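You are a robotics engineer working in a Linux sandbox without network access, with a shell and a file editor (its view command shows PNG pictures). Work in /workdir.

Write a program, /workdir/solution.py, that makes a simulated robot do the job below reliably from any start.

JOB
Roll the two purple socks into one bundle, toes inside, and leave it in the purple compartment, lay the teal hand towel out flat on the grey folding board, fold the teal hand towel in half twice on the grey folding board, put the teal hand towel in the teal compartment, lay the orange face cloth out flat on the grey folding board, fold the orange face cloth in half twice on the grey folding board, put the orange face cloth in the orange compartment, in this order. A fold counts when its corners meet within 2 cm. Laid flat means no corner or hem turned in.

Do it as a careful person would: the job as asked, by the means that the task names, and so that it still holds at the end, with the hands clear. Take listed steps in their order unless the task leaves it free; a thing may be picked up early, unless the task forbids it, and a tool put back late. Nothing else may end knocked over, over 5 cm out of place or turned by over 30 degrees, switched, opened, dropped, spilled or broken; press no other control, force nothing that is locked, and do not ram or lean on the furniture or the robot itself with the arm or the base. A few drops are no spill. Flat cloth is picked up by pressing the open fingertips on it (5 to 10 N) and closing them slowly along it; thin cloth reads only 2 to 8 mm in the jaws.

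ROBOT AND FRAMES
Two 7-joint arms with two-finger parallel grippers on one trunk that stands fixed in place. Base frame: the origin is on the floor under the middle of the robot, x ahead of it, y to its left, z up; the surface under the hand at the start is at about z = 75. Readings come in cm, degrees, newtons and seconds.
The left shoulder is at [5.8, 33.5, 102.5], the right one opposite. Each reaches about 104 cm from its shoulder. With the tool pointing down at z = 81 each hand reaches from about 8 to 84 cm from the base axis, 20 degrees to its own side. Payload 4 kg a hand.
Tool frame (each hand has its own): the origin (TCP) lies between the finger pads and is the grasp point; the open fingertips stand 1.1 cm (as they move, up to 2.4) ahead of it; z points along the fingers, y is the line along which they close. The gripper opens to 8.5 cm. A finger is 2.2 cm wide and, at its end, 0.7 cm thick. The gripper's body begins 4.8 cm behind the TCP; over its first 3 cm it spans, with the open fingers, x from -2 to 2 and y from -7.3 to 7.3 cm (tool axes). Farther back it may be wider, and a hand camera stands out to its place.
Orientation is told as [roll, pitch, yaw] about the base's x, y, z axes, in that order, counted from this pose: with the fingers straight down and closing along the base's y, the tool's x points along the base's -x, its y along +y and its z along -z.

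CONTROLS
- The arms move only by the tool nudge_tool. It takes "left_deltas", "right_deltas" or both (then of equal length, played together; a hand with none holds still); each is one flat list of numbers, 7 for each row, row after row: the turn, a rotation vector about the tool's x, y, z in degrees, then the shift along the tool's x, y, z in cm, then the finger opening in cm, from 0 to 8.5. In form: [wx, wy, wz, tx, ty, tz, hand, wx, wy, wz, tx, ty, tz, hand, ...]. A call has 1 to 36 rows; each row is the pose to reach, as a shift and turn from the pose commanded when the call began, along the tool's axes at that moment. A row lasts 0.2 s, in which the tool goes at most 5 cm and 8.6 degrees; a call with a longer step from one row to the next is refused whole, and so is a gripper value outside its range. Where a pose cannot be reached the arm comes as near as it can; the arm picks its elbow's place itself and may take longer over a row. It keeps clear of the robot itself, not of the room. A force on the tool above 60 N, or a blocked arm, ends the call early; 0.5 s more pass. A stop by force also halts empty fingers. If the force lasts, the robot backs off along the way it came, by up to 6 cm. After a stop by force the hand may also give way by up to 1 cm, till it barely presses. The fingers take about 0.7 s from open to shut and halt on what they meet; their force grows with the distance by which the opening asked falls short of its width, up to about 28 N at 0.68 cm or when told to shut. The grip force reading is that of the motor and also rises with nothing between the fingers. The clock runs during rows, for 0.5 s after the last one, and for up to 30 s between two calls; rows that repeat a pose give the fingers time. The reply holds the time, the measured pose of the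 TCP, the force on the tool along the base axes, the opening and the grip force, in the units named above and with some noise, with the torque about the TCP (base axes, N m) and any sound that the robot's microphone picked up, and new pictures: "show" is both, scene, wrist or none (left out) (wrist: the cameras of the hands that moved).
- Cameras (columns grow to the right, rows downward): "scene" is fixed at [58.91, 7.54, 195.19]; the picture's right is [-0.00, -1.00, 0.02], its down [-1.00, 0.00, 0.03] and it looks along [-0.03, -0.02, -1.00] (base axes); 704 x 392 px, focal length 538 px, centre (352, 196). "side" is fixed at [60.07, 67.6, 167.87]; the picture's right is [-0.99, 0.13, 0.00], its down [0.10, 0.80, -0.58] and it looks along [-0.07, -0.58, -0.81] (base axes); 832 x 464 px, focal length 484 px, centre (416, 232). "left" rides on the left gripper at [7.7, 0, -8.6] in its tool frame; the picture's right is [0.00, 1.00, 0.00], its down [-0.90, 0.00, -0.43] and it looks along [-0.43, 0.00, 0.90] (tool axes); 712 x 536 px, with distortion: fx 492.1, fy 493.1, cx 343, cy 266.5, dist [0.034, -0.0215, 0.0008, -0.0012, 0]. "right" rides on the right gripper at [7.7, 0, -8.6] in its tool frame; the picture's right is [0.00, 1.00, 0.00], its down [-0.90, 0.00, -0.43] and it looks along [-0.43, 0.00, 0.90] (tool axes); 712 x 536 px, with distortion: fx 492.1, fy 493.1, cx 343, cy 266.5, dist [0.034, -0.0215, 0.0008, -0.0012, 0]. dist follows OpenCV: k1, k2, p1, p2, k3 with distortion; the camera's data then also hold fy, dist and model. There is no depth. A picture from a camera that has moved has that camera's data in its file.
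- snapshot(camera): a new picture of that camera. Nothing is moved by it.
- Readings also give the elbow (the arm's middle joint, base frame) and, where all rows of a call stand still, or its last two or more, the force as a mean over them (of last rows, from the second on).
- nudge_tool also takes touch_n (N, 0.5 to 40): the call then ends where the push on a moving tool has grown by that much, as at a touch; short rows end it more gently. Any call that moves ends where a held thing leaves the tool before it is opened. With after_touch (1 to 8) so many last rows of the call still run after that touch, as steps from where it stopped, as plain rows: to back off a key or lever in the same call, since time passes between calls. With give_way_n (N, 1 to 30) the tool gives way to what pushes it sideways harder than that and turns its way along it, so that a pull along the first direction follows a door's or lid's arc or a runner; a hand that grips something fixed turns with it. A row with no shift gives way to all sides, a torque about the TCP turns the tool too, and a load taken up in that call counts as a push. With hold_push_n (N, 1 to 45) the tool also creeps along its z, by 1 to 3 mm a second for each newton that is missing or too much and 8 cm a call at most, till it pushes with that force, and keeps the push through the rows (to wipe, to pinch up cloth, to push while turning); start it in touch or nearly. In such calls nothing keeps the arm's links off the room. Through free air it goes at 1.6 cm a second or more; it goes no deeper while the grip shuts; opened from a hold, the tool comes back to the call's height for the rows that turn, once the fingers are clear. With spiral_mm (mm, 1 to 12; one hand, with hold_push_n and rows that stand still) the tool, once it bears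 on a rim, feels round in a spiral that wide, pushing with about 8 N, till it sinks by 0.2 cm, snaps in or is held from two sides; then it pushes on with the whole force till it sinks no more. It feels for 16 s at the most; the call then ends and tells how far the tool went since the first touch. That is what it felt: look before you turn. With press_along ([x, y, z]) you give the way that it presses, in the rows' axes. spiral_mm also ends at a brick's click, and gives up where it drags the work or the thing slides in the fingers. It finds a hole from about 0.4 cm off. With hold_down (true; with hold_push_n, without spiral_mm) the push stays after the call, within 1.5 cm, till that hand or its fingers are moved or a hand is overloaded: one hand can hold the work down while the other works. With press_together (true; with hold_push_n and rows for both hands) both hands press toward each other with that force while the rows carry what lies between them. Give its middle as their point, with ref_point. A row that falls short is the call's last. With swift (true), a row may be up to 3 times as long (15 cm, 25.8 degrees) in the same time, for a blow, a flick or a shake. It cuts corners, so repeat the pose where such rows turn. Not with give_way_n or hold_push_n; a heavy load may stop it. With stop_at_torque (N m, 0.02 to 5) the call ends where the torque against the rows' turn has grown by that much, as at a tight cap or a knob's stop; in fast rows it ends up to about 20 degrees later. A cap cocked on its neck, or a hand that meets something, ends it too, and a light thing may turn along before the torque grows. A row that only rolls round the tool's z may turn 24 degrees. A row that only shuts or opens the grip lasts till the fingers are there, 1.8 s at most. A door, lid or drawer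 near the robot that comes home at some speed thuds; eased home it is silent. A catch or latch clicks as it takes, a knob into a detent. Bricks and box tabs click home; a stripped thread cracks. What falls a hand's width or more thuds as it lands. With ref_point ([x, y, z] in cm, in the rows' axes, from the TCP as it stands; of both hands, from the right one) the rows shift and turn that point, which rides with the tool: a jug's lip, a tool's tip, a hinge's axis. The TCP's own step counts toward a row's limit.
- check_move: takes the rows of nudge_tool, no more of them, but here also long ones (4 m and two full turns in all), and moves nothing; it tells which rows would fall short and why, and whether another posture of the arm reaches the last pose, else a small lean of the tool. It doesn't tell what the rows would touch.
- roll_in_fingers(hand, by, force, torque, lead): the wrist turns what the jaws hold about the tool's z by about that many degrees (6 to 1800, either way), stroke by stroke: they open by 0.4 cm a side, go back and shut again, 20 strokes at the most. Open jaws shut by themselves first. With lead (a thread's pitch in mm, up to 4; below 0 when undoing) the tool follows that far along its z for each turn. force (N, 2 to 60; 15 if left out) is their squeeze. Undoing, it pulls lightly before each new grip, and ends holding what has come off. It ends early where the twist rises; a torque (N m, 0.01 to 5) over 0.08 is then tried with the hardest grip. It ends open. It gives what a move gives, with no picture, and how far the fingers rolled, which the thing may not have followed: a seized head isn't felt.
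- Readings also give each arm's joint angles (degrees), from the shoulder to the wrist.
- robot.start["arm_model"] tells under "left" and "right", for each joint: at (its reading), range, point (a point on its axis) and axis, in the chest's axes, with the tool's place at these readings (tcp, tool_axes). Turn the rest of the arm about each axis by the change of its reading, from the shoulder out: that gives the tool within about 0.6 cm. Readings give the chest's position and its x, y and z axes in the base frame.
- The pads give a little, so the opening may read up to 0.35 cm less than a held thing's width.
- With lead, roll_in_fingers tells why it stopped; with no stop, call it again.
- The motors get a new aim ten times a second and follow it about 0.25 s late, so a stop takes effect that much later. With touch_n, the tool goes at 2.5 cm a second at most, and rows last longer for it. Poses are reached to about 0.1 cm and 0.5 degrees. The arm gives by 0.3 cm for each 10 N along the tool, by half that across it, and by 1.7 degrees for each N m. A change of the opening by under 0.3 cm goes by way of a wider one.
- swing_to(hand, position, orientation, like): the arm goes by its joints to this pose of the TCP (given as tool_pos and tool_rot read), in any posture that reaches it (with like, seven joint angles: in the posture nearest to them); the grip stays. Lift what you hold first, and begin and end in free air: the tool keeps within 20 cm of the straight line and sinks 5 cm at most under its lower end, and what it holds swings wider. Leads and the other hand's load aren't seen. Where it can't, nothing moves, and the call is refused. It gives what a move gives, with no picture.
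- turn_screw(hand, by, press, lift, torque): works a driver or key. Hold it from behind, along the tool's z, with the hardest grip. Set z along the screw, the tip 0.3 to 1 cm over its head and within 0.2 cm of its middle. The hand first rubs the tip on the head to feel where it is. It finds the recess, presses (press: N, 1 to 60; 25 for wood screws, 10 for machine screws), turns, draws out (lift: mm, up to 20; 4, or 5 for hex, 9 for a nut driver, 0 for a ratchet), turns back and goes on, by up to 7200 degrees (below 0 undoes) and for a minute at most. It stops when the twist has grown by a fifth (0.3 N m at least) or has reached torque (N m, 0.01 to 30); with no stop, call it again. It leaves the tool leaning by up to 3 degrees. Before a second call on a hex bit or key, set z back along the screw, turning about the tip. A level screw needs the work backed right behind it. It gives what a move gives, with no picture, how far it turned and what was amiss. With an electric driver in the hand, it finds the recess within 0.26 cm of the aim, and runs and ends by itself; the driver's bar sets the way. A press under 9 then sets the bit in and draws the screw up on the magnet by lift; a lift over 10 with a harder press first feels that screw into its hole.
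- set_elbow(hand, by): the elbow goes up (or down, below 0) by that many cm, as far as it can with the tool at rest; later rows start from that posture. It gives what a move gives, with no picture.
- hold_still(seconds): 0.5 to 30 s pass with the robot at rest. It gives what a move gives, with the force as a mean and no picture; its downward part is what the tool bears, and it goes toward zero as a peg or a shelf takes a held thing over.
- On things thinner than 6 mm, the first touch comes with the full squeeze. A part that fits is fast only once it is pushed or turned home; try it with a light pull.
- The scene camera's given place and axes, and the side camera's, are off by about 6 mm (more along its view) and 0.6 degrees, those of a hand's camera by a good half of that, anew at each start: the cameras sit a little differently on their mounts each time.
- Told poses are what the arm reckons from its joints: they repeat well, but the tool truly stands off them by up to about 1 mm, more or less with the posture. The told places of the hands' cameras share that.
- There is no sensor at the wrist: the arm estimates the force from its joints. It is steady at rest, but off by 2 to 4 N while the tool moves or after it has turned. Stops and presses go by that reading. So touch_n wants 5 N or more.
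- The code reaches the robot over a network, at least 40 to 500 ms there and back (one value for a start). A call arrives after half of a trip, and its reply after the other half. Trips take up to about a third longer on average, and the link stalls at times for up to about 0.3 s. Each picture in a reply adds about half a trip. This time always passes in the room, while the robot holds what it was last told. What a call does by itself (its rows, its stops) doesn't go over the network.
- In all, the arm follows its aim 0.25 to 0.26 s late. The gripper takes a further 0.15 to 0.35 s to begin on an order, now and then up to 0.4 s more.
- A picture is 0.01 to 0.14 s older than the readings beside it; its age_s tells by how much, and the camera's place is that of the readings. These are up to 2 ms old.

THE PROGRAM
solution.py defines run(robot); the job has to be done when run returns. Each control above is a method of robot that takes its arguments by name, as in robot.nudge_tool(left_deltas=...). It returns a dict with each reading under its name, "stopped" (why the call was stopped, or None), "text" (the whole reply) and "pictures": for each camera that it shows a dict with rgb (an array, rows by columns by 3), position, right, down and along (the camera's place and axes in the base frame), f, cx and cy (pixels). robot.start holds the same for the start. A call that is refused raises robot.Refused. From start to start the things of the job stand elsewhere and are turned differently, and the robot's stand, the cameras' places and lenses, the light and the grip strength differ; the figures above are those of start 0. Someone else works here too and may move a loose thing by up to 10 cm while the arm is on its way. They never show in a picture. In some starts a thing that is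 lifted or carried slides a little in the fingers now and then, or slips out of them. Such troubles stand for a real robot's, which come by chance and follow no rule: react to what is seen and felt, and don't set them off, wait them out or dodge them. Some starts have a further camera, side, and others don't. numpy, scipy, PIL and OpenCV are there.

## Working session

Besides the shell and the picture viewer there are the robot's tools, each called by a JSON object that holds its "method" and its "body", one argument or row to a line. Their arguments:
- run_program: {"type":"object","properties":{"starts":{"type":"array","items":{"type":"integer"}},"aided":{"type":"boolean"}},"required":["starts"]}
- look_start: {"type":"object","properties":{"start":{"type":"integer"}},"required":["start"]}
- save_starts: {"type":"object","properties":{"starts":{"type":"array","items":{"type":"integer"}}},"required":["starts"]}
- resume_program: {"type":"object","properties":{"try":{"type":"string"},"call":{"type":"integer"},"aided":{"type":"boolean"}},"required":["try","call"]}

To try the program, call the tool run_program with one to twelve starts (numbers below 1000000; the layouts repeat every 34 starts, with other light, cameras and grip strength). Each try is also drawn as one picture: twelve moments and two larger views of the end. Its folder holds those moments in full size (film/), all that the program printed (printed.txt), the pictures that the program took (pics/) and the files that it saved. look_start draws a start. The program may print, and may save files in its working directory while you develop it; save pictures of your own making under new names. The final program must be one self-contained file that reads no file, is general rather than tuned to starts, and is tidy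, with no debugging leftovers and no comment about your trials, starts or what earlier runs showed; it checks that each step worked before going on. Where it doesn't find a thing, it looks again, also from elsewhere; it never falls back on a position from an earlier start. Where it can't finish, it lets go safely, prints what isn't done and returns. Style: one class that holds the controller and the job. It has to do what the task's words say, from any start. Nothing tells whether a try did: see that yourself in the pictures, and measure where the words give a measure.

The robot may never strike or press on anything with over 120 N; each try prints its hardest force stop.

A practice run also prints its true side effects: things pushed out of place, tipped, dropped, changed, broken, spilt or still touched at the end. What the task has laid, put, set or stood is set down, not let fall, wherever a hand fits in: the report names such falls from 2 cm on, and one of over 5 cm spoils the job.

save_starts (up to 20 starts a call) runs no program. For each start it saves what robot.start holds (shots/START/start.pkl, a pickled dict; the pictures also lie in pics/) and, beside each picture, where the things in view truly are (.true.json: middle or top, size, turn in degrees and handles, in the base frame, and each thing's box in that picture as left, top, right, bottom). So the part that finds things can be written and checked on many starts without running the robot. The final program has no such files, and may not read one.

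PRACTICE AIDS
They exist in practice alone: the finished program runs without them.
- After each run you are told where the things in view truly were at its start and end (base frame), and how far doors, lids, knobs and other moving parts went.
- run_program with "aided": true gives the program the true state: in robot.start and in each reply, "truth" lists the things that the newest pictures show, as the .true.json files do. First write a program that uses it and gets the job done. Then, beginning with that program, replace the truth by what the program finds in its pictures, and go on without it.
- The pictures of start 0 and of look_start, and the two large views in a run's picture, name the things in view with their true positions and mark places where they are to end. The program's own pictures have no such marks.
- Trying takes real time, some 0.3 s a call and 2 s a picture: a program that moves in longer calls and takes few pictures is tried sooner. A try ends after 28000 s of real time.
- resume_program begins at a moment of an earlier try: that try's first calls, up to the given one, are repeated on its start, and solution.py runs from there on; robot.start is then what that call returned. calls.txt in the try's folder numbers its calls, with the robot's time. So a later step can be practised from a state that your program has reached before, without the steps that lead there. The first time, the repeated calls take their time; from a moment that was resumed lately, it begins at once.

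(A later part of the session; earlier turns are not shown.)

{"method": "run_program", "body": {
  "starts": [0,16,3,29,24,30],
  "aided": true
}}

```text
start 0: the program ran to its end; ended at 135 s after 47 calls; force stops 0; side effects: none; picture: runs/006_start0/film.png
truly, at the start (base frame, cm): purple compartment top [58.9, -45.0, 75.5], turned -90.0 degrees; purple sock middle [64.7, 6.7, 76.5], its own corners (two of the hem, then the upper outer ends) [[51.5, -7.2, 76.8], [72.6, 2.5, 76.3], [73.6, 24.9, 76.4], [65.5, 24.9, 76.7]], the middle of its top edge [62.6, 5.3, 76.4], 100% lying open; purple sock middle [77.5, 0.7, 76.5], its own corners (two of the hem, then the upper outer ends) [[64.3, -13.2, 76.8], [85.4, -3.5, 76.3], [86.4, 18.9, 76.4], [78.3, 18.9, 76.7]], the middle of its top edge [75.4, -0.7, 76.4], 100% lying open; teal hand towel middle [74.8, 38.4, 77.1], its own corners [[63.5, 48.0, 76.2], [65.6, 30.1, 75.7], [80.5, 29.3, 79.9], [83.6, 47.3, 77.6]], 36% lying open; grey folding board top [68.5, 3.8, 76.2], turned -90.0 degrees; teal compartment top [76.1, -36.5, 75.5], turned -90.0 degrees; orange face cloth middle [56.2, 39.2, 77.0], its own corners [[61.4, 46.9, 81.5], [50.6, 48.5, 76.6], [51.0, 34.2, 80.9], [61.1, 30.3, 75.7]], 44% lying open; orange compartment top [58.9, -29.3, 75.5], turned -90.0 degrees; cream wash tray middle [66.3, 39.0, 76.7], turned -92.0 degrees; grey folding board middle [68.5, 3.8, 75.6], turned -90.0 degrees
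truly, at the end (base frame, cm): purple compartment top [58.9, -45.0, 75.5], turned -90.0 degrees; purple sock middle [58.4, 4.6, 78.5], its own corners (two of the hem, then the upper outer ends) [[57.3, 6.2, 79.4], [63.6, 8.8, 79.7], [64.3, 6.3, 76.4], [56.4, 8.6, 76.4]], the middle of its top edge [54.9, 7.0, 76.9], 26% lying open; purple sock middle [57.1, 4.5, 78.2], its own corners (two of the hem, then the upper outer ends) [[54.8, 2.8, 78.0], [61.7, 7.5, 78.1], [63.5, 6.4, 77.0], [56.2, 8.6, 77.3]], the middle of its top edge [52.8, 5.8, 76.6], 24% lying open; teal hand towel middle [74.8, 38.4, 77.1], its own corners [[63.5, 48.0, 76.2], [65.6, 30.1, 75.7], [80.5, 29.3, 79.9], [83.6, 47.3, 77.6]], 36% lying open; grey folding board top [68.5, 3.8, 76.2], turned -90.0 degrees; teal compartment top [76.1, -36.5, 75.5], turned -90.0 degrees; orange face cloth middle [56.2, 39.2, 77.0], its own corners [[61.4, 46.9, 81.5], [50.6, 48.5, 76.6], [51.0, 34.2, 80.9], [61.1, 30.3, 75.7]], 44% lying open; orange compartment top [58.9, -29.3, 75.5], turned -90.0 degrees; grey folding board middle [68.5, 3.8, 75.6], turned -90.0 degrees; wooden linen sorter middle [67.5, -36.5, 76.6], turned -90.0 degrees; cream wash tray middle [66.3, 39.0, 76.7], turned -92.0 degrees; air diffuser middle [60.0, -64.0, 76.9], turned -90.0 degrees; purple end cap middle [73.0, -64.0, 77.4], turned -90.0 degrees

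start 16: the program ran to its end; ended at 115 s after 40 calls; force stops 0; side effects: none; picture: runs/006_start16/film.png
truly, at the start (base frame, cm): purple compartment top [53.9, -45.0, 75.5], turned -90.0 degrees; purple sock middle [59.7, 6.7, 76.5], its own corners (two of the hem, then the upper outer ends) [[46.5, -7.2, 76.8], [67.6, 2.5, 76.3], [68.6, 24.9, 76.4], [60.5, 24.9, 76.7]], the middle of its top edge [57.6, 5.3, 76.4], 100% lying open; purple sock middle [72.5, 0.7, 76.5], its own corners (two of the hem, then the upper outer ends) [[59.3, -13.2, 76.8], [80.4, -3.5, 76.3], [81.4, 18.9, 76.4], [73.3, 18.9, 76.7]], the middle of its top edge [70.4, -0.7, 76.4], 100% lying open; teal hand towel middle [70.7, 37.4, 77.1], its own corners [[59.6, 47.0, 76.2], [61.5, 29.1, 75.7], [76.4, 28.2, 79.9], [79.6, 46.2, 77.6]], 36% lying open; grey folding board top [63.5, 3.8, 76.2], turned -90.0 degrees; teal compartment top [71.1, -36.5, 75.5], turned -90.0 degrees; orange face cloth middle [52.2, 38.3, 77.0], its own corners [[57.5, 45.9, 81.5], [46.6, 47.6, 76.6], [47.0, 33.3, 80.9], [57.1, 29.3, 75.7]], 44% lying open; orange compartment top [53.9, -29.3, 75.5], turned -90.0 degrees; cream wash tray middle [62.3, 38.0, 76.7], turned -92.0 degrees; grey folding board middle [63.5, 3.8, 75.6], turned -90.0 degrees; wooden linen sorter middle [62.5, -36.5, 76.6], turned -90.0 degrees
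truly, at the end (base frame, cm): purple compartment top [53.9, -45.0, 75.5], turned -90.0 degrees; purple sock middle [53.3, 7.6, 78.4], its own corners (two of the hem, then the upper outer ends) [[52.0, 9.2, 78.5], [58.6, 12.4, 76.3], [58.5, 7.1, 76.4], [50.4, 8.5, 76.3]], the middle of its top edge [49.5, 9.0, 76.5], 28% lying open; purple sock middle [52.2, 7.4, 78.1], its own corners (two of the hem, then the upper outer ends) [[50.8, 7.4, 79.1], [57.5, 10.0, 77.0], [57.9, 7.2, 77.1], [50.4, 9.4, 76.3]], the middle of its top edge [48.5, 9.2, 78.4], 25% lying open; teal hand towel middle [70.7, 37.4, 77.1], its own corners [[59.6, 47.0, 76.2], [61.5, 29.1, 75.7], [76.4, 28.2, 79.9], [79.6, 46.2, 77.6]], 36% lying open; grey folding board top [63.5, 3.8, 76.2], turned -90.0 degrees; teal compartment top [71.1, -36.5, 75.5], turned -90.0 degrees; orange face cloth middle [52.2, 38.3, 77.0], its own corners [[57.5, 45.9, 81.5], [46.6, 47.6, 76.6], [47.0, 33.3, 80.9], [57.1, 29.3, 75.7]], 44% lying open; orange compartment top [53.9, -29.3, 75.5], turned -90.0 degrees; grey folding board middle [63.5, 3.8, 75.6], turned -90.0 degrees; wooden linen sorter middle [62.5, -36.5, 76.6], turned -90.0 degrees; cream wash tray middle [62.3, 38.0, 76.7], turned -92.0 degrees; air diffuser middle [55.0, -64.0, 76.9], turned -90.0 degrees; purple end cap middle [68.0, -64.0, 77.4], turned -90.0 degrees

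start 3: the program ran to its end; ended at 209 s after 51 calls; force stops 0; side effects: none; picture: runs/006_start3/film.png
truly, at the start (base frame, cm): purple compartment top [48.9, -50.0, 75.5], turned -90.0 degrees; purple sock middle [54.7, 1.7, 76.5], its own corners (two of the hem, then the upper outer ends) [[41.5, -12.2, 76.8], [62.6, -2.5, 76.3], [63.6, 19.9, 76.4], [55.5, 19.9, 76.7]], the middle of its top edge [52.6, 0.3, 76.4], 100% lying open; purple sock middle [67.5, -4.3, 76.5], its own corners (two of the hem, then the upper outer ends) [[54.3, -18.2, 76.8], [75.4, -8.5, 76.3], [76.4, 13.9, 76.4], [68.3, 13.9, 76.7]], the middle of its top edge [65.4, -5.7, 76.4], 100% lying open; teal hand towel middle [67.1, 35.2, 77.1], its own corners [[55.5, 44.2, 76.2], [58.4, 26.4, 75.7], [73.3, 26.3, 79.9], [75.6, 44.4, 77.6]], 35% lying open; grey folding board top [58.5, -1.2, 76.2], turned -90.0 degrees; teal compartment top [66.1, -41.5, 75.5], turned -90.0 degrees; orange face cloth middle [48.6, 35.1, 77.0], its own corners [[53.4, 43.0, 81.5], [42.5, 44.1, 76.6], [43.6, 29.8, 80.9], [53.9, 26.4, 75.7]], 44% lying open; orange compartment top [48.9, -34.3, 75.5], turned -90.0 degrees; cream wash tray middle [58.7, 35.3, 76.7], turned -89.0 degrees; grey folding board middle [58.5, -1.2, 75.6], turned -90.0 degrees
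truly, at the end (base frame, cm): purple compartment top [48.9, -50.0, 75.5], turned -90.0 degrees; purple sock middle [57.4, 61.0, 78.4], its own corners (two of the hem, then the upper outer ends) [[55.9, 60.1, 78.6], [58.1, 63.1, 78.3], [56.3, 70.5, 80.3], [51.8, 66.0, 80.3]], the middle of its top edge [55.0, 56.9, 79.6], 33% lying open; purple sock middle [50.0, -49.8, 77.3], its own corners (two of the hem, then the upper outer ends) [[40.2, -53.1, 79.2], [54.9, -56.6, 77.1], [56.2, -40.2, 75.9], [48.8, -40.7, 76.0]], the middle of its top edge [50.9, -51.3, 78.3], 54% lying open; teal hand towel middle [45.9, -9.2, 77.7], its own corners [[38.6, 1.9, 77.1], [44.1, 9.1, 76.5], [41.8, -20.2, 76.9], [40.7, -18.3, 78.2]], 33% lying open; grey folding board top [58.5, -1.2, 76.2], turned -90.0 degrees; teal compartment top [66.1, -41.5, 75.5], turned -90.0 degrees; orange face cloth middle [48.9, 35.1, 76.9], its own corners [[55.9, 43.3, 81.0], [42.5, 44.1, 76.5], [43.6, 29.8, 80.8], [53.9, 26.4, 75.6]], 49% lying open; orange compartment top [48.9, -34.3, 75.5], turned -90.0 degrees; wooden linen sorter middle [57.5, -41.5, 76.6], turned -90.0 degrees; grey folding board middle [58.5, -1.2, 75.6], turned -90.0 degrees; cream wash tray middle [58.7, 35.3, 76.7], turned -89.0 degrees

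start 29: the program ran to its end; ended at 155 s after 38 calls; force stops 0; side effects: none; picture: runs/006_start29/film.png
truly, at the start (base frame, cm): purple compartment top [48.9, -50.0, 75.5], turned -90.0 degrees; purple sock middle [54.7, 1.7, 76.5], its own corners (two of the hem, then the upper outer ends) [[41.5, -12.2, 76.8], [62.6, -2.5, 76.3], [63.6, 19.9, 76.4], [55.5, 19.9, 76.7]], the middle of its top edge [52.6, 0.3, 76.4], 100% lying open; purple sock middle [67.5, -4.3, 76.5], its own corners (two of the hem, then the upper outer ends) [[54.3, -18.2, 76.8], [75.4, -8.5, 76.3], [76.4, 13.9, 76.4], [68.3, 13.9, 76.7]], the middle of its top edge [65.4, -5.7, 76.4], 100% lying open; teal hand towel middle [65.5, 33.2, 77.1], its own corners [[53.8, 42.2, 76.2], [56.7, 24.3, 75.7], [71.6, 24.4, 79.9], [73.8, 42.5, 77.6]], 36% lying open; grey folding board top [58.5, -1.2, 76.2], turned -90.0 degrees; teal compartment top [66.1, -41.5, 75.5], turned -90.0 degrees; orange face cloth middle [46.9, 33.0, 77.0], its own corners [[51.7, 40.9, 81.5], [40.8, 42.0, 76.6], [42.0, 27.7, 80.9], [52.3, 24.3, 75.7]], 45% lying open; orange compartment top [48.9, -34.3, 75.5], turned -90.0 degrees; cream wash tray middle [57.0, 33.3, 76.7], turned -89.0 degrees; grey folding board middle [58.5, -1.2, 75.6], turned -90.0 degrees; wooden linen sorter middle [57.5, -41.5, 76.6], turned -90.0 degrees
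truly, at the end (base frame, cm): purple compartment top [48.9, -50.0, 75.5], turned -90.0 degrees; purple sock middle [57.7, 59.5, 77.4], its own corners (two of the hem, then the upper outer ends) [[55.4, 54.9, 75.6], [57.2, 61.9, 75.1], [58.2, 69.1, 79.3], [53.8, 64.7, 80.8]], the middle of its top edge [57.3, 56.9, 77.1], 42% lying open; purple sock middle [49.8, -49.8, 77.2], its own corners (two of the hem, then the upper outer ends) [[39.4, -51.5, 79.6], [55.0, -56.3, 77.3], [56.5, -40.6, 76.1], [49.2, -40.5, 75.9]], the middle of its top edge [50.5, -51.4, 77.9], 58% lying open; teal hand towel middle [45.3, -11.0, 77.7], its own corners [[37.8, -17.0, 79.7], [50.7, -4.7, 80.1], [39.9, -20.9, 76.5], [44.2, -18.8, 77.6]], 27% lying open; grey folding board top [58.5, -1.2, 76.2], turned -90.0 degrees; teal compartment top [66.1, -41.5, 75.5], turned -90.0 degrees; orange face cloth middle [47.2, 33.0, 76.9], its own corners [[54.3, 41.2, 81.0], [40.8, 42.0, 76.5], [42.0, 27.7, 80.8], [52.3, 24.3, 75.6]], 50% lying open; orange compartment top [48.9, -34.3, 75.5], turned -90.0 degrees; cream wash tray middle [57.0, 33.3, 76.7], turned -89.0 degrees; grey folding board middle [58.5, -1.2, 75.6], turned -90.0 degrees; wooden linen sorter middle [57.5, -41.5, 76.6], turned -90.0 degrees

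start 24: the program ran to its end; ended at 147 s after 38 calls; force stops 0; side effects: none; picture: runs/006_start24/film.png
truly, at the start (base frame, cm): purple compartment top [48.9, -50.0, 75.5], turned -90.0 degrees; purple sock middle [54.7, 1.7, 76.5], its own corners (two of the hem, then the upper outer ends) [[41.5, -12.2, 76.8], [62.6, -2.5, 76.3], [63.6, 19.9, 76.4], [55.5, 19.9, 76.7]], the middle of its top edge [52.6, 0.3, 76.4], 100% lying open; purple sock middle [67.5, -4.3, 76.5], its own corners (two of the hem, then the upper outer ends) [[54.3, -18.2, 76.8], [75.4, -8.5, 76.3], [76.4, 13.9, 76.4], [68.3, 13.9, 76.7]], the middle of its top edge [65.4, -5.7, 76.4], 100% lying open; teal hand towel middle [68.2, 34.8, 77.1], its own corners [[56.6, 44.0, 76.2], [59.2, 26.2, 75.7], [74.1, 25.8, 79.9], [76.7, 43.9, 77.6]], 35% lying open; grey folding board top [58.5, -1.2, 76.2], turned -90.0 degrees; teal compartment top [66.1, -41.5, 75.5], turned -90.0 degrees; orange face cloth middle [49.6, 35.0, 77.0], its own corners [[54.6, 42.8, 81.5], [43.7, 44.1, 76.6], [44.6, 29.9, 80.9], [54.8, 26.2, 75.7]], 45% lying open; orange compartment top [48.9, -34.3, 75.5], turned -90.0 degrees; grey folding board middle [58.5, -1.2, 75.6], turned -90.0 degrees; cream wash tray middle [59.7, 35.1, 76.7], turned -90.0 degrees; wooden linen sorter middle [57.5, -41.5, 76.6], turned -90.0 degrees
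truly, at the end (base frame, cm): purple compartment top [48.9, -50.0, 75.5], turned -90.0 degrees; purple sock middle [54.6, 59.4, 78.9], its own corners (two of the hem, then the upper outer ends) [[56.2, 61.8, 79.6], [56.8, 59.2, 78.2], [55.3, 66.2, 81.8], [50.0, 62.3, 82.8]], the middle of its top edge [51.1, 57.1, 75.1], 31% lying open; purple sock middle [50.5, -49.3, 77.2], its own corners (two of the hem, then the upper outer ends) [[39.9, -51.6, 79.1], [55.5, -56.7, 76.4], [56.6, -40.3, 76.1], [49.2, -40.3, 76.2]], the middle of its top edge [51.5, -49.7, 76.6], 58% lying open; teal hand towel middle [68.0, 34.8, 77.1], its own corners [[54.5, 43.3, 75.8], [58.0, 26.2, 75.7], [74.1, 25.8, 79.9], [76.7, 43.9, 77.5]], 37% lying open; grey folding board top [58.5, -1.2, 76.2], turned -90.0 degrees; teal compartment top [66.1, -41.5, 75.5], turned -90.0 degrees; orange face cloth middle [46.7, -1.2, 76.9], its own corners [[41.7, -14.1, 77.3], [39.6, 10.3, 77.3], [41.3, 10.9, 76.6], [41.9, -13.9, 76.8]], 52% lying open; orange compartment top [48.9, -34.3, 75.5], turned -90.0 degrees; grey folding board middle [58.5, -1.2, 75.6], turned -90.0 degrees; cream wash tray middle [59.7, 35.1, 76.7], turned -90.0 degrees; wooden linen sorter middle [57.5, -41.5, 76.6], turned -90.0 degrees

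start 30: the program crashed; ended at 23 s after 7 calls; force stops 0; side effects: none; picture: runs/006_start30/film.png
truly, at the start (base frame, cm): purple compartment top [48.9, -50.0, 75.5], turned -90.0 degrees; purple sock middle [54.7, 1.7, 76.5], its own corners (two of the hem, then the upper outer ends) [[41.5, -12.2, 76.8], [62.6, -2.5, 76.3], [63.6, 19.9, 76.4], [55.5, 19.9, 76.7]], the middle of its top edge [52.6, 0.3, 76.4], 100% lying open; purple sock middle [67.5, -4.3, 76.5], its own corners (two of the hem, then the upper outer ends) [[54.3, -18.2, 76.8], [75.4, -8.5, 76.3], [76.4, 13.9, 76.4], [68.3, 13.9, 76.7]], the middle of its top edge [65.4, -5.7, 76.4], 100% lying open; teal hand towel middle [67.1, 34.4, 77.1], its own corners [[55.6, 43.6, 76.2], [58.2, 25.7, 75.7], [73.2, 25.5, 79.9], [75.7, 43.6, 77.6]], 36% lying open; grey folding board top [58.5, -1.2, 76.2], turned -90.0 degrees; teal compartment top [66.1, -41.5, 75.5], turned -90.0 degrees; orange face cloth middle [48.6, 34.5, 77.0], its own corners [[53.5, 42.4, 81.5], [42.6, 43.7, 76.6], [43.5, 29.4, 80.9], [53.8, 25.8, 75.7]], 44% lying open; orange compartment top [48.9, -34.3, 75.5], turned -90.0 degrees; cream wash tray middle [58.7, 34.7, 76.7], turned -90.0 degrees; grey folding board middle [58.5, -1.2, 75.6], turned -90.0 degrees; folded grey t-shirt middle [47.1, 70.0, 78.1], turned -89.0 degrees
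truly, at the end (base frame, cm): purple compartment top [48.9, -50.0, 75.5], turned -90.0 degrees; purple sock middle [55.0, 62.4, 81.2], its own corners (two of the hem, then the upper outer ends) [[56.5, 61.3, 79.2], [56.1, 62.7, 81.2], [52.3, 70.4, 79.5], [48.1, 65.2, 79.8]], the middle of its top edge [54.8, 58.6, 80.9], 33% lying open; purple sock middle [50.6, -49.5, 77.2], its own corners (two of the hem, then the upper outer ends) [[40.7, -51.4, 76.9], [54.7, -56.8, 77.3], [56.4, -40.3, 76.0], [49.0, -40.6, 76.1]], the middle of its top edge [52.3, -50.6, 76.0], 55% lying open; teal hand towel middle [67.1, 34.4, 77.1], its own corners [[55.6, 43.6, 76.2], [58.2, 25.7, 75.7], [73.2, 25.5, 79.9], [75.7, 43.6, 77.6]], 36% lying open; grey folding board top [58.5, -1.2, 76.2], turned -90.0 degrees; teal compartment top [66.1, -41.5, 75.5], turned -90.0 degrees; orange face cloth middle [48.6, 34.6, 77.0], its own corners [[53.6, 43.0, 81.7], [42.6, 43.7, 76.6], [43.5, 29.4, 80.9], [53.8, 25.8, 75.7]], 44% lying open; orange compartment top [48.9, -34.3, 75.5], turned -90.0 degrees; cream wash tray middle [58.7, 34.7, 76.7], turned -90.0 degrees; wooden linen sorter middle [57.5, -41.5, 76.6], turned -90.0 degrees; folded grey t-shirt middle [47.1, 70.0, 78.1], turned -89.0 degrees; folded grey t-shirt middle [46.6, 69.4, 76.0], turned -91.0 degrees; air diffuser middle [50.0, -69.0, 76.9], turned -90.0 degrees; yellow t-shirt middle [22.7, 66.0, 77.2], its own corners (two of the hem, then the upper outer ends) [[17.6, 63.7, 75.3], [23.1, 66.6, 75.2], [25.9, 59.8, 75.1], [18.3, 77.5, 75.1]], the middle of its top edge [27.2, 69.5, 75.2], 22% lying open; purple end cap middle [63.0, -69.0, 77.4], turned -90.0 degrees; mica sleeve middle [50.0, -78.0, 80.0], turned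 -90.0 degrees
Traceback (most recent call last):
  File "solution.py", line 387, in run
    if k == 30: s.clear(); s.spread('orange', 3.5, 2.2, 20)
                           ~~~~~~~~^^^^^^^^^^^^^^^^^^^^^^^^
  File "solution.py", line 333, in spread
    s.trail('left', name, D - 3)
    ~~~~~~~^^^^^^^^^^^^^^^^^^^^^
  File "solution.py", line 317, in trail
    C = corners(outline(s.cloth(rgb, name))); c = max(C, key=lambda c: np.linalg.norm(c['p'] - at(s.tip(h), 0)))
                ~~~~~~~^^^^^^^^^^^^^^^^^^^^
  File "solution.py", line 230, in outline
    c = max(cv2.findContours(m.astype('u1'), cv2.RETR_EXTERNAL, cv2.CHAIN_APPROX_NONE)[0], key=len)[:, 0]
        ~~~^^^^^^^^^^^^^^^^^^^^^^^^^^^^^^^^^^^^^^^^^^^^^^^^^^^^^^^^^^^^^^^^^^^^^^^^^^^^^^^^^^^^^^^^
ValueError: max() iterable argument is empty
```

```bash
cd /workdir && cat dev/core.py && cat dev/dev.py
```

```text
import re

import cv2
import numpy as np
from scipy import ndimage
from scipy.spatial.transform import Rotation

HANDS = ('left', 'right')
SIDE = {'left': 1, 'right': -1}
OPEN = 8.5
UP = np.array([0.0, 0.0, 1.0])
DOWN = np.diag([-1.0, 1.0, -1.0])
CAMERA = np.array([7.7, 0.0, -8.6])
CELL = 0.1


def vec(*values):
    return np.array(values, float)


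def at(point, z):
    return vec(point[0], point[1], z)


def unit(v):
    return v / max(np.linalg.norm(v), 1e-9)


def way(degrees):
    return vec(np.cos(np.radians(degrees)), np.sin(np.radians(degrees)), 0)


def heading(v):
    return float(np.degrees(np.arctan2(v[1], v[0])))


def turn(axis, degrees):
    return Rotation.from_rotvec(unit(axis) * np.radians(degrees)).as_matrix()


def attitude(yaw, lean=0.0, toward=0.0):
    """Tool axes: turned by yaw, the fingers then leaning toward a heading."""
    return turn(way(toward - 90), lean) @ turn(UP, yaw) @ DOWN


def angle_between(a, b):
    return float(np.degrees(Rotation.from_matrix(a.T @ b).magnitude()))


def tip_ahead(opening):
    return 2.4 - 1.3 * (opening / OPEN) ** 2


def over(tip, axes, opening):
    """The TCP that puts the fingertips' middle over tip and their lowest edge at its height."""
    low = 1.0 * abs(axes[2, 0]) + (opening / 2 + 0.6) * abs(axes[2, 1])
    return tip + low * UP - tip_ahead(opening) * axes[:, 2]


class Job:
    def __init__(self, robot):
        self.robot = robot
        self.state = dict(robot.start)
        self.grip = {hand: OPEN for hand in HANDS}
        self.origin, self.axes = np.zeros(3), np.eye(3)

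    def pos(self, hand):
        return self.axes.T @ (vec(*self.state[hand + '_tool_pos']) - self.origin)

    def rot(self, hand):
        told = Rotation.from_euler('xyz', self.state[hand + '_tool_rot'], degrees=True)
        return self.axes.T @ told.as_matrix() @ DOWN

    def tip(self, hand):
        return self.pos(hand) + tip_ahead(self.grip[hand]) * self.rot(hand)[:, 2]

    def shoulder(self, hand):
        return self.axes.T @ (vec(6.0, 33.5 * SIDE[hand], 102.5) - self.origin)

    def reaches(self, hand, point, axes, margin=0.0):
        arm = point - 31.0 * axes[:, 2] - self.shoulder(hand)
        span = np.linalg.norm(arm)
        if not 30 < span < 71.5 - margin or np.linalg.norm(arm - 42 * UP) < 37:
            return False
        along = arm / span
        rise = unit(UP - along * along[2])
        bend = np.arccos((span ** 2 + 31.4 ** 2 - 42.1 ** 2) / (2 * span * 31.4))
        forearm = along * np.cos(bend) - rise * np.sin(bend) * 0.85
        return unit(forearm) @ axes[:, 2] > np.cos(np.radians(110 - margin))

    def within_reach(self, hand, points, axes):
        """The attitude nearest to axes that reaches all points, leaning about the closing line if that does it."""
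        points = np.atleast_2d(points)
        outward = way(heading(points.mean(0) - self.shoulder(hand)) - 90)
        for lean in range(0, 62, 2):
            options = [turn(axes[:, 1], s * lean) @ axes for s in (1, -1)]
            options.append(turn(outward, max(lean - 14, 0)) @ axes)
            for option in options:
                if all(self.reaches(hand, p, option) for p in points):
                    return option
        return turn(outward, 50) @ axes

    def call(self, name, **args):
        reply = getattr(self.robot, name)(**args)
        self.state.update(reply)
        return reply

    def move(self, paths, step=4.6, spin=8.2, close=9.0, show=None, retries=3, **options):
        """Take the hands through their waypoints (position, axes, opening; None keeps one)."""
        now = {h: (self.pos(h), self.rot(h), self.grip[h]) for h in paths}
        base, rows = dict(now), {h: [] for h in paths}
        for k in range(max(map(len, paths.values()))):
            goal, count = {}, 1
            for h, path in paths.items():
                given = (tuple(path[k]) if k < len(path) else ()) + (None,) * 3
                goal[h] = tuple(old if new is None else new for old, new in zip(now[h], given))
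                count = max(count, np.linalg.norm(goal[h][0] - now[h][0]) / step,
                            angle_between(now[h][1], goal[h][1]) / spin, abs(goal[h][2] - now[h][2]) / close)
            count = int(np.ceil(count - 1e-6))
            for h in paths:
                (p0, r0, g0), (p1, r1, g1) = now[h], goal[h]
                swing = Rotation.from_matrix(r0.T @ r1).as_rotvec()
                for f in np.arange(1, count + 1) / count:
                    rows[h].append((p0 + f * (p1 - p0), r0 @ Rotation.from_rotvec(f * swing).as_matrix(), g0 + f * (g1 - g0)))
            now = goal
        total, first = len(next(iter(rows.values()))), 0
        while first < total:
            last = first + 1
            while last < min(total, first + 36) and all(angle_between(base[h][1], rows[h][last][1]) < 170 for h in paths):
                last += 1
            args = dict(options, show=show) if show and last == total else dict(options)
            for h in paths:
                p0, r0, _ = base[h]
                flat = []
                for p, r, g in rows[h][first:last]:
                    flat += [*Rotation.from_matrix(r0.T @ r).as_rotvec(degrees=True), *(r0.T @ (p - p0)), np.clip(g, 0, OPEN)]
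                args[h + '_deltas'] = [round(float(x), 4) for x in flat]
                base[h] = rows[h][last - 1]
                self.grip[h] = base[h][2]
            stopped = self.call('nudge_tool', **args)['stopped']
            if stopped and 'left the tool' in stopped and retries:
                done = min(first + int(re.search(r'row (\d+)', stopped).group(1)) - 1, total - 1)
                for h in paths:
                    self.grip[h] = rows[h][done][2]
                rest = {h: rows[h][done:] for h in paths}
                if 'hold_push_n' in options:
                    rest = {h: [(None, None, g) for _, _, g in rest[h]] for h in paths}
                return self.move(rest, step * 1.02, spin * 1.02, 9.0, show, retries - 1, **options)
            if stopped or any(np.linalg.norm(self.pos(h) - base[h][0]) > 2.5 for h in paths):
                return False
            first = last
        return True

    def project(self, picture, points):
        d = points @ self.axes.T + self.origin - picture['position']
        depth = d @ picture['along']
        x, y = (d @ picture[k] / np.maximum(depth, 1e-3) for k in ('right', 'down'))
        r2 = x * x + y * y
        if 'dist' in picture:
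            k1, k2, p1, p2, k3 = picture['dist']
            q = 1 + r2 * (k1 + r2 * (k2 + r2 * k3))
            x, y = (x * q + 2 * p1 * x * y + p2 * (r2 + 2 * x * x), y * q + p1 * (r2 + 2 * y * y) + 2 * p2 * x * y)
        return picture['cx'] + picture['f'] * x, picture['cy'] + picture.get('fy', picture['f']) * y, (depth > 1) & (r2 < 2.5)

    def sample(self, picture, points, fingers=False):
        col, row, seen = self.project(picture, points)
        height, width = picture['rgb'].shape[:2]
        seen &= (col > 1) & (col < width - 2) & (row > 1) & (row < height - 2)
        if fingers:
            seen &= (row < 330) | (np.abs(col - picture['cx']) < 135)
        rgb = cv2.remap(picture['rgb'], col.astype('f4'), row.astype('f4'), cv2.INTER_LINEAR)
        return rgb, seen

    @staticmethod
    def colour(rgb, name):
        r, g, b = np.moveaxis(np.log(cv2.GaussianBlur(rgb.astype('f4'), (0, 0), 1.0) + 4), -1, 0)
        if name == 'purple':
            return (b + r - 2 * g > 0.26) & (b - g > 0.2)
        if name == 'teal':
            return (g - r > 0.24) & (g - b > -0.2)
        return (r - b > 0.5) & (r - g > 0.2)

import time, pickle
class Dev(Job):
    def __init__(s, robot):
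        s.t0 = time.time(); s.f = open('log.txt', 'w'); s.k = 0; s.n = 0; s.tr = {}
        super().__init__(robot)
        s.keep(robot.start)
    def keep(s, r):
        new = {}
        for t in r.get('truth') or []:
            new.setdefault(t['name'] + ('T' if 'top' in t else ''), []).append(t)
        s.tr.update(new)
    def true_board(s):
        b = s.tr['grey folding boardT'][0]
        s.origin = vec(*b['top']); s.axes = turn(UP, b['yaw'] + 90)
    def L(s, p): return (np.array(p, float) - s.origin) @ s.axes
    def corners(s, name, i=0): return s.L(s.tr[name][i]['own_corners'])
    def log(s, *a):
        with np.printoptions(precision=1, suppress=True, linewidth=200):
            print('[%5.1f %4d #%d]' % (s.state['clock'], time.time() - s.t0, s.n), *a, file=s.f, flush=True)
    def tell(s, name):
        for t in s.tr.get(name, []):
            s.log('TRUE', name, np.round(s.L(t['own_corners']), 1).tolist(), 'open', t['lies_open'], 'top %.1f' % (t['top_z'] - s.origin[2]))
    def call(s, name, **args):
        r = super().call(name, **args); s.n += 1; s.keep(r)
        hs = [h for h in HANDS if h + '_deltas' in args]
        o = [' .', name[:5], {k: v for k, v in args.items() if not k.endswith('deltas')} or '']
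        for h in hs:
            o += [len(args[h + '_deltas']) // 7, h[0], s.pos(h), 'F', np.array(r[h + '_force']), 'o%.2f' % r[h + '_opening'], 'j', ','.join('%d' % j for j in r[h + '_joint angles'])]
        s.log(*o)
        for l in r['text'].split('\n'):
            if not l.startswith(('left_', 'right_', 'clock', 'chest', 'left joints', 'right joints')): s.log('   !', l[:200])
        return r
    def save(s, tag, rgb):
        s.k += 1; cv2.imwrite('d%02d_%s.jpg' % (s.k, tag), np.ascontiguousarray(rgb[:, :, ::-1]), [cv2.IMWRITE_JPEG_QUALITY, 92])
    def keep_pics(s, tag):
        for c, p in s.state['pictures'].items(): s.save(tag + '_' + c, p['rgb'])
def which(robot):
    p = robot.start['pictures']['scene']['position']
    return min(CAMS, key=lambda k: np.linalg.norm(np.array(CAMS[k]) - p))
CAMS = {0: [58.91, 7.54, 195.19], 1: [55.82, -31.45, 192.8], 2: [39.09, -46.18, 222.6], 3: [61.05, -46.15, 187.5], 4: [55.55, 46.87, 230.53], 5: [63.85, -41.0, 190.01], 6: [8.88, 6.23, 188.16], 7: [54.25, -35.21, 188.43], 8: [47.7, -18.76, 195.17], 9: [61.13, -40.83, 186.87], 10: [60.12, -13.32, 194.99], 11: [75.28, -19.56, 193.16], 12: [73.87, 4.64, 194.5], 13: [54.73, 26.82, 189.78], 14: [38.81, -23.01, 229.0], 15: [50.32, -9.65, 195.33], 16: [70.06, 2.36, 194.45], 17: [61.21, -31.82, 192.68], 18: [52.72, -21.5, 192.46], 19: [67.09, 17.11, 194.41], 20: [72.2, -16.71, 194.56], 21: [64.45, -13.59, 194.65], 22: [66.38, -19.48, 193.63], 23: [51.28, -26.39, 193.77], 24: [67.56, -8.75, 194.18], 25: [34.59, -54.6, 220.79], 26: [60.72, -14.72, 195.3], 27: [71.96, 12.32, 193.18], 28: [66.97, -23.37, 192.13], 29: [66.58, -43.33, 187.8], 30: [44.41, -35.15, 191.76], 31: [61.8, -24.4, 193.36], 32: [72.75, -38.15, 187.64], 33: [64.19, 38.13, 188.78], 34: [62.42, -20.98, 193.98], 35: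 [52.81, -33.07, 192.23], 36: [57.34, 37.19, 187.64], 37: [59.86, -45.98, 224.86], 38: [50.87, 54.94, 194.68], 39: [72.99, -46.18, 187.23]}
```

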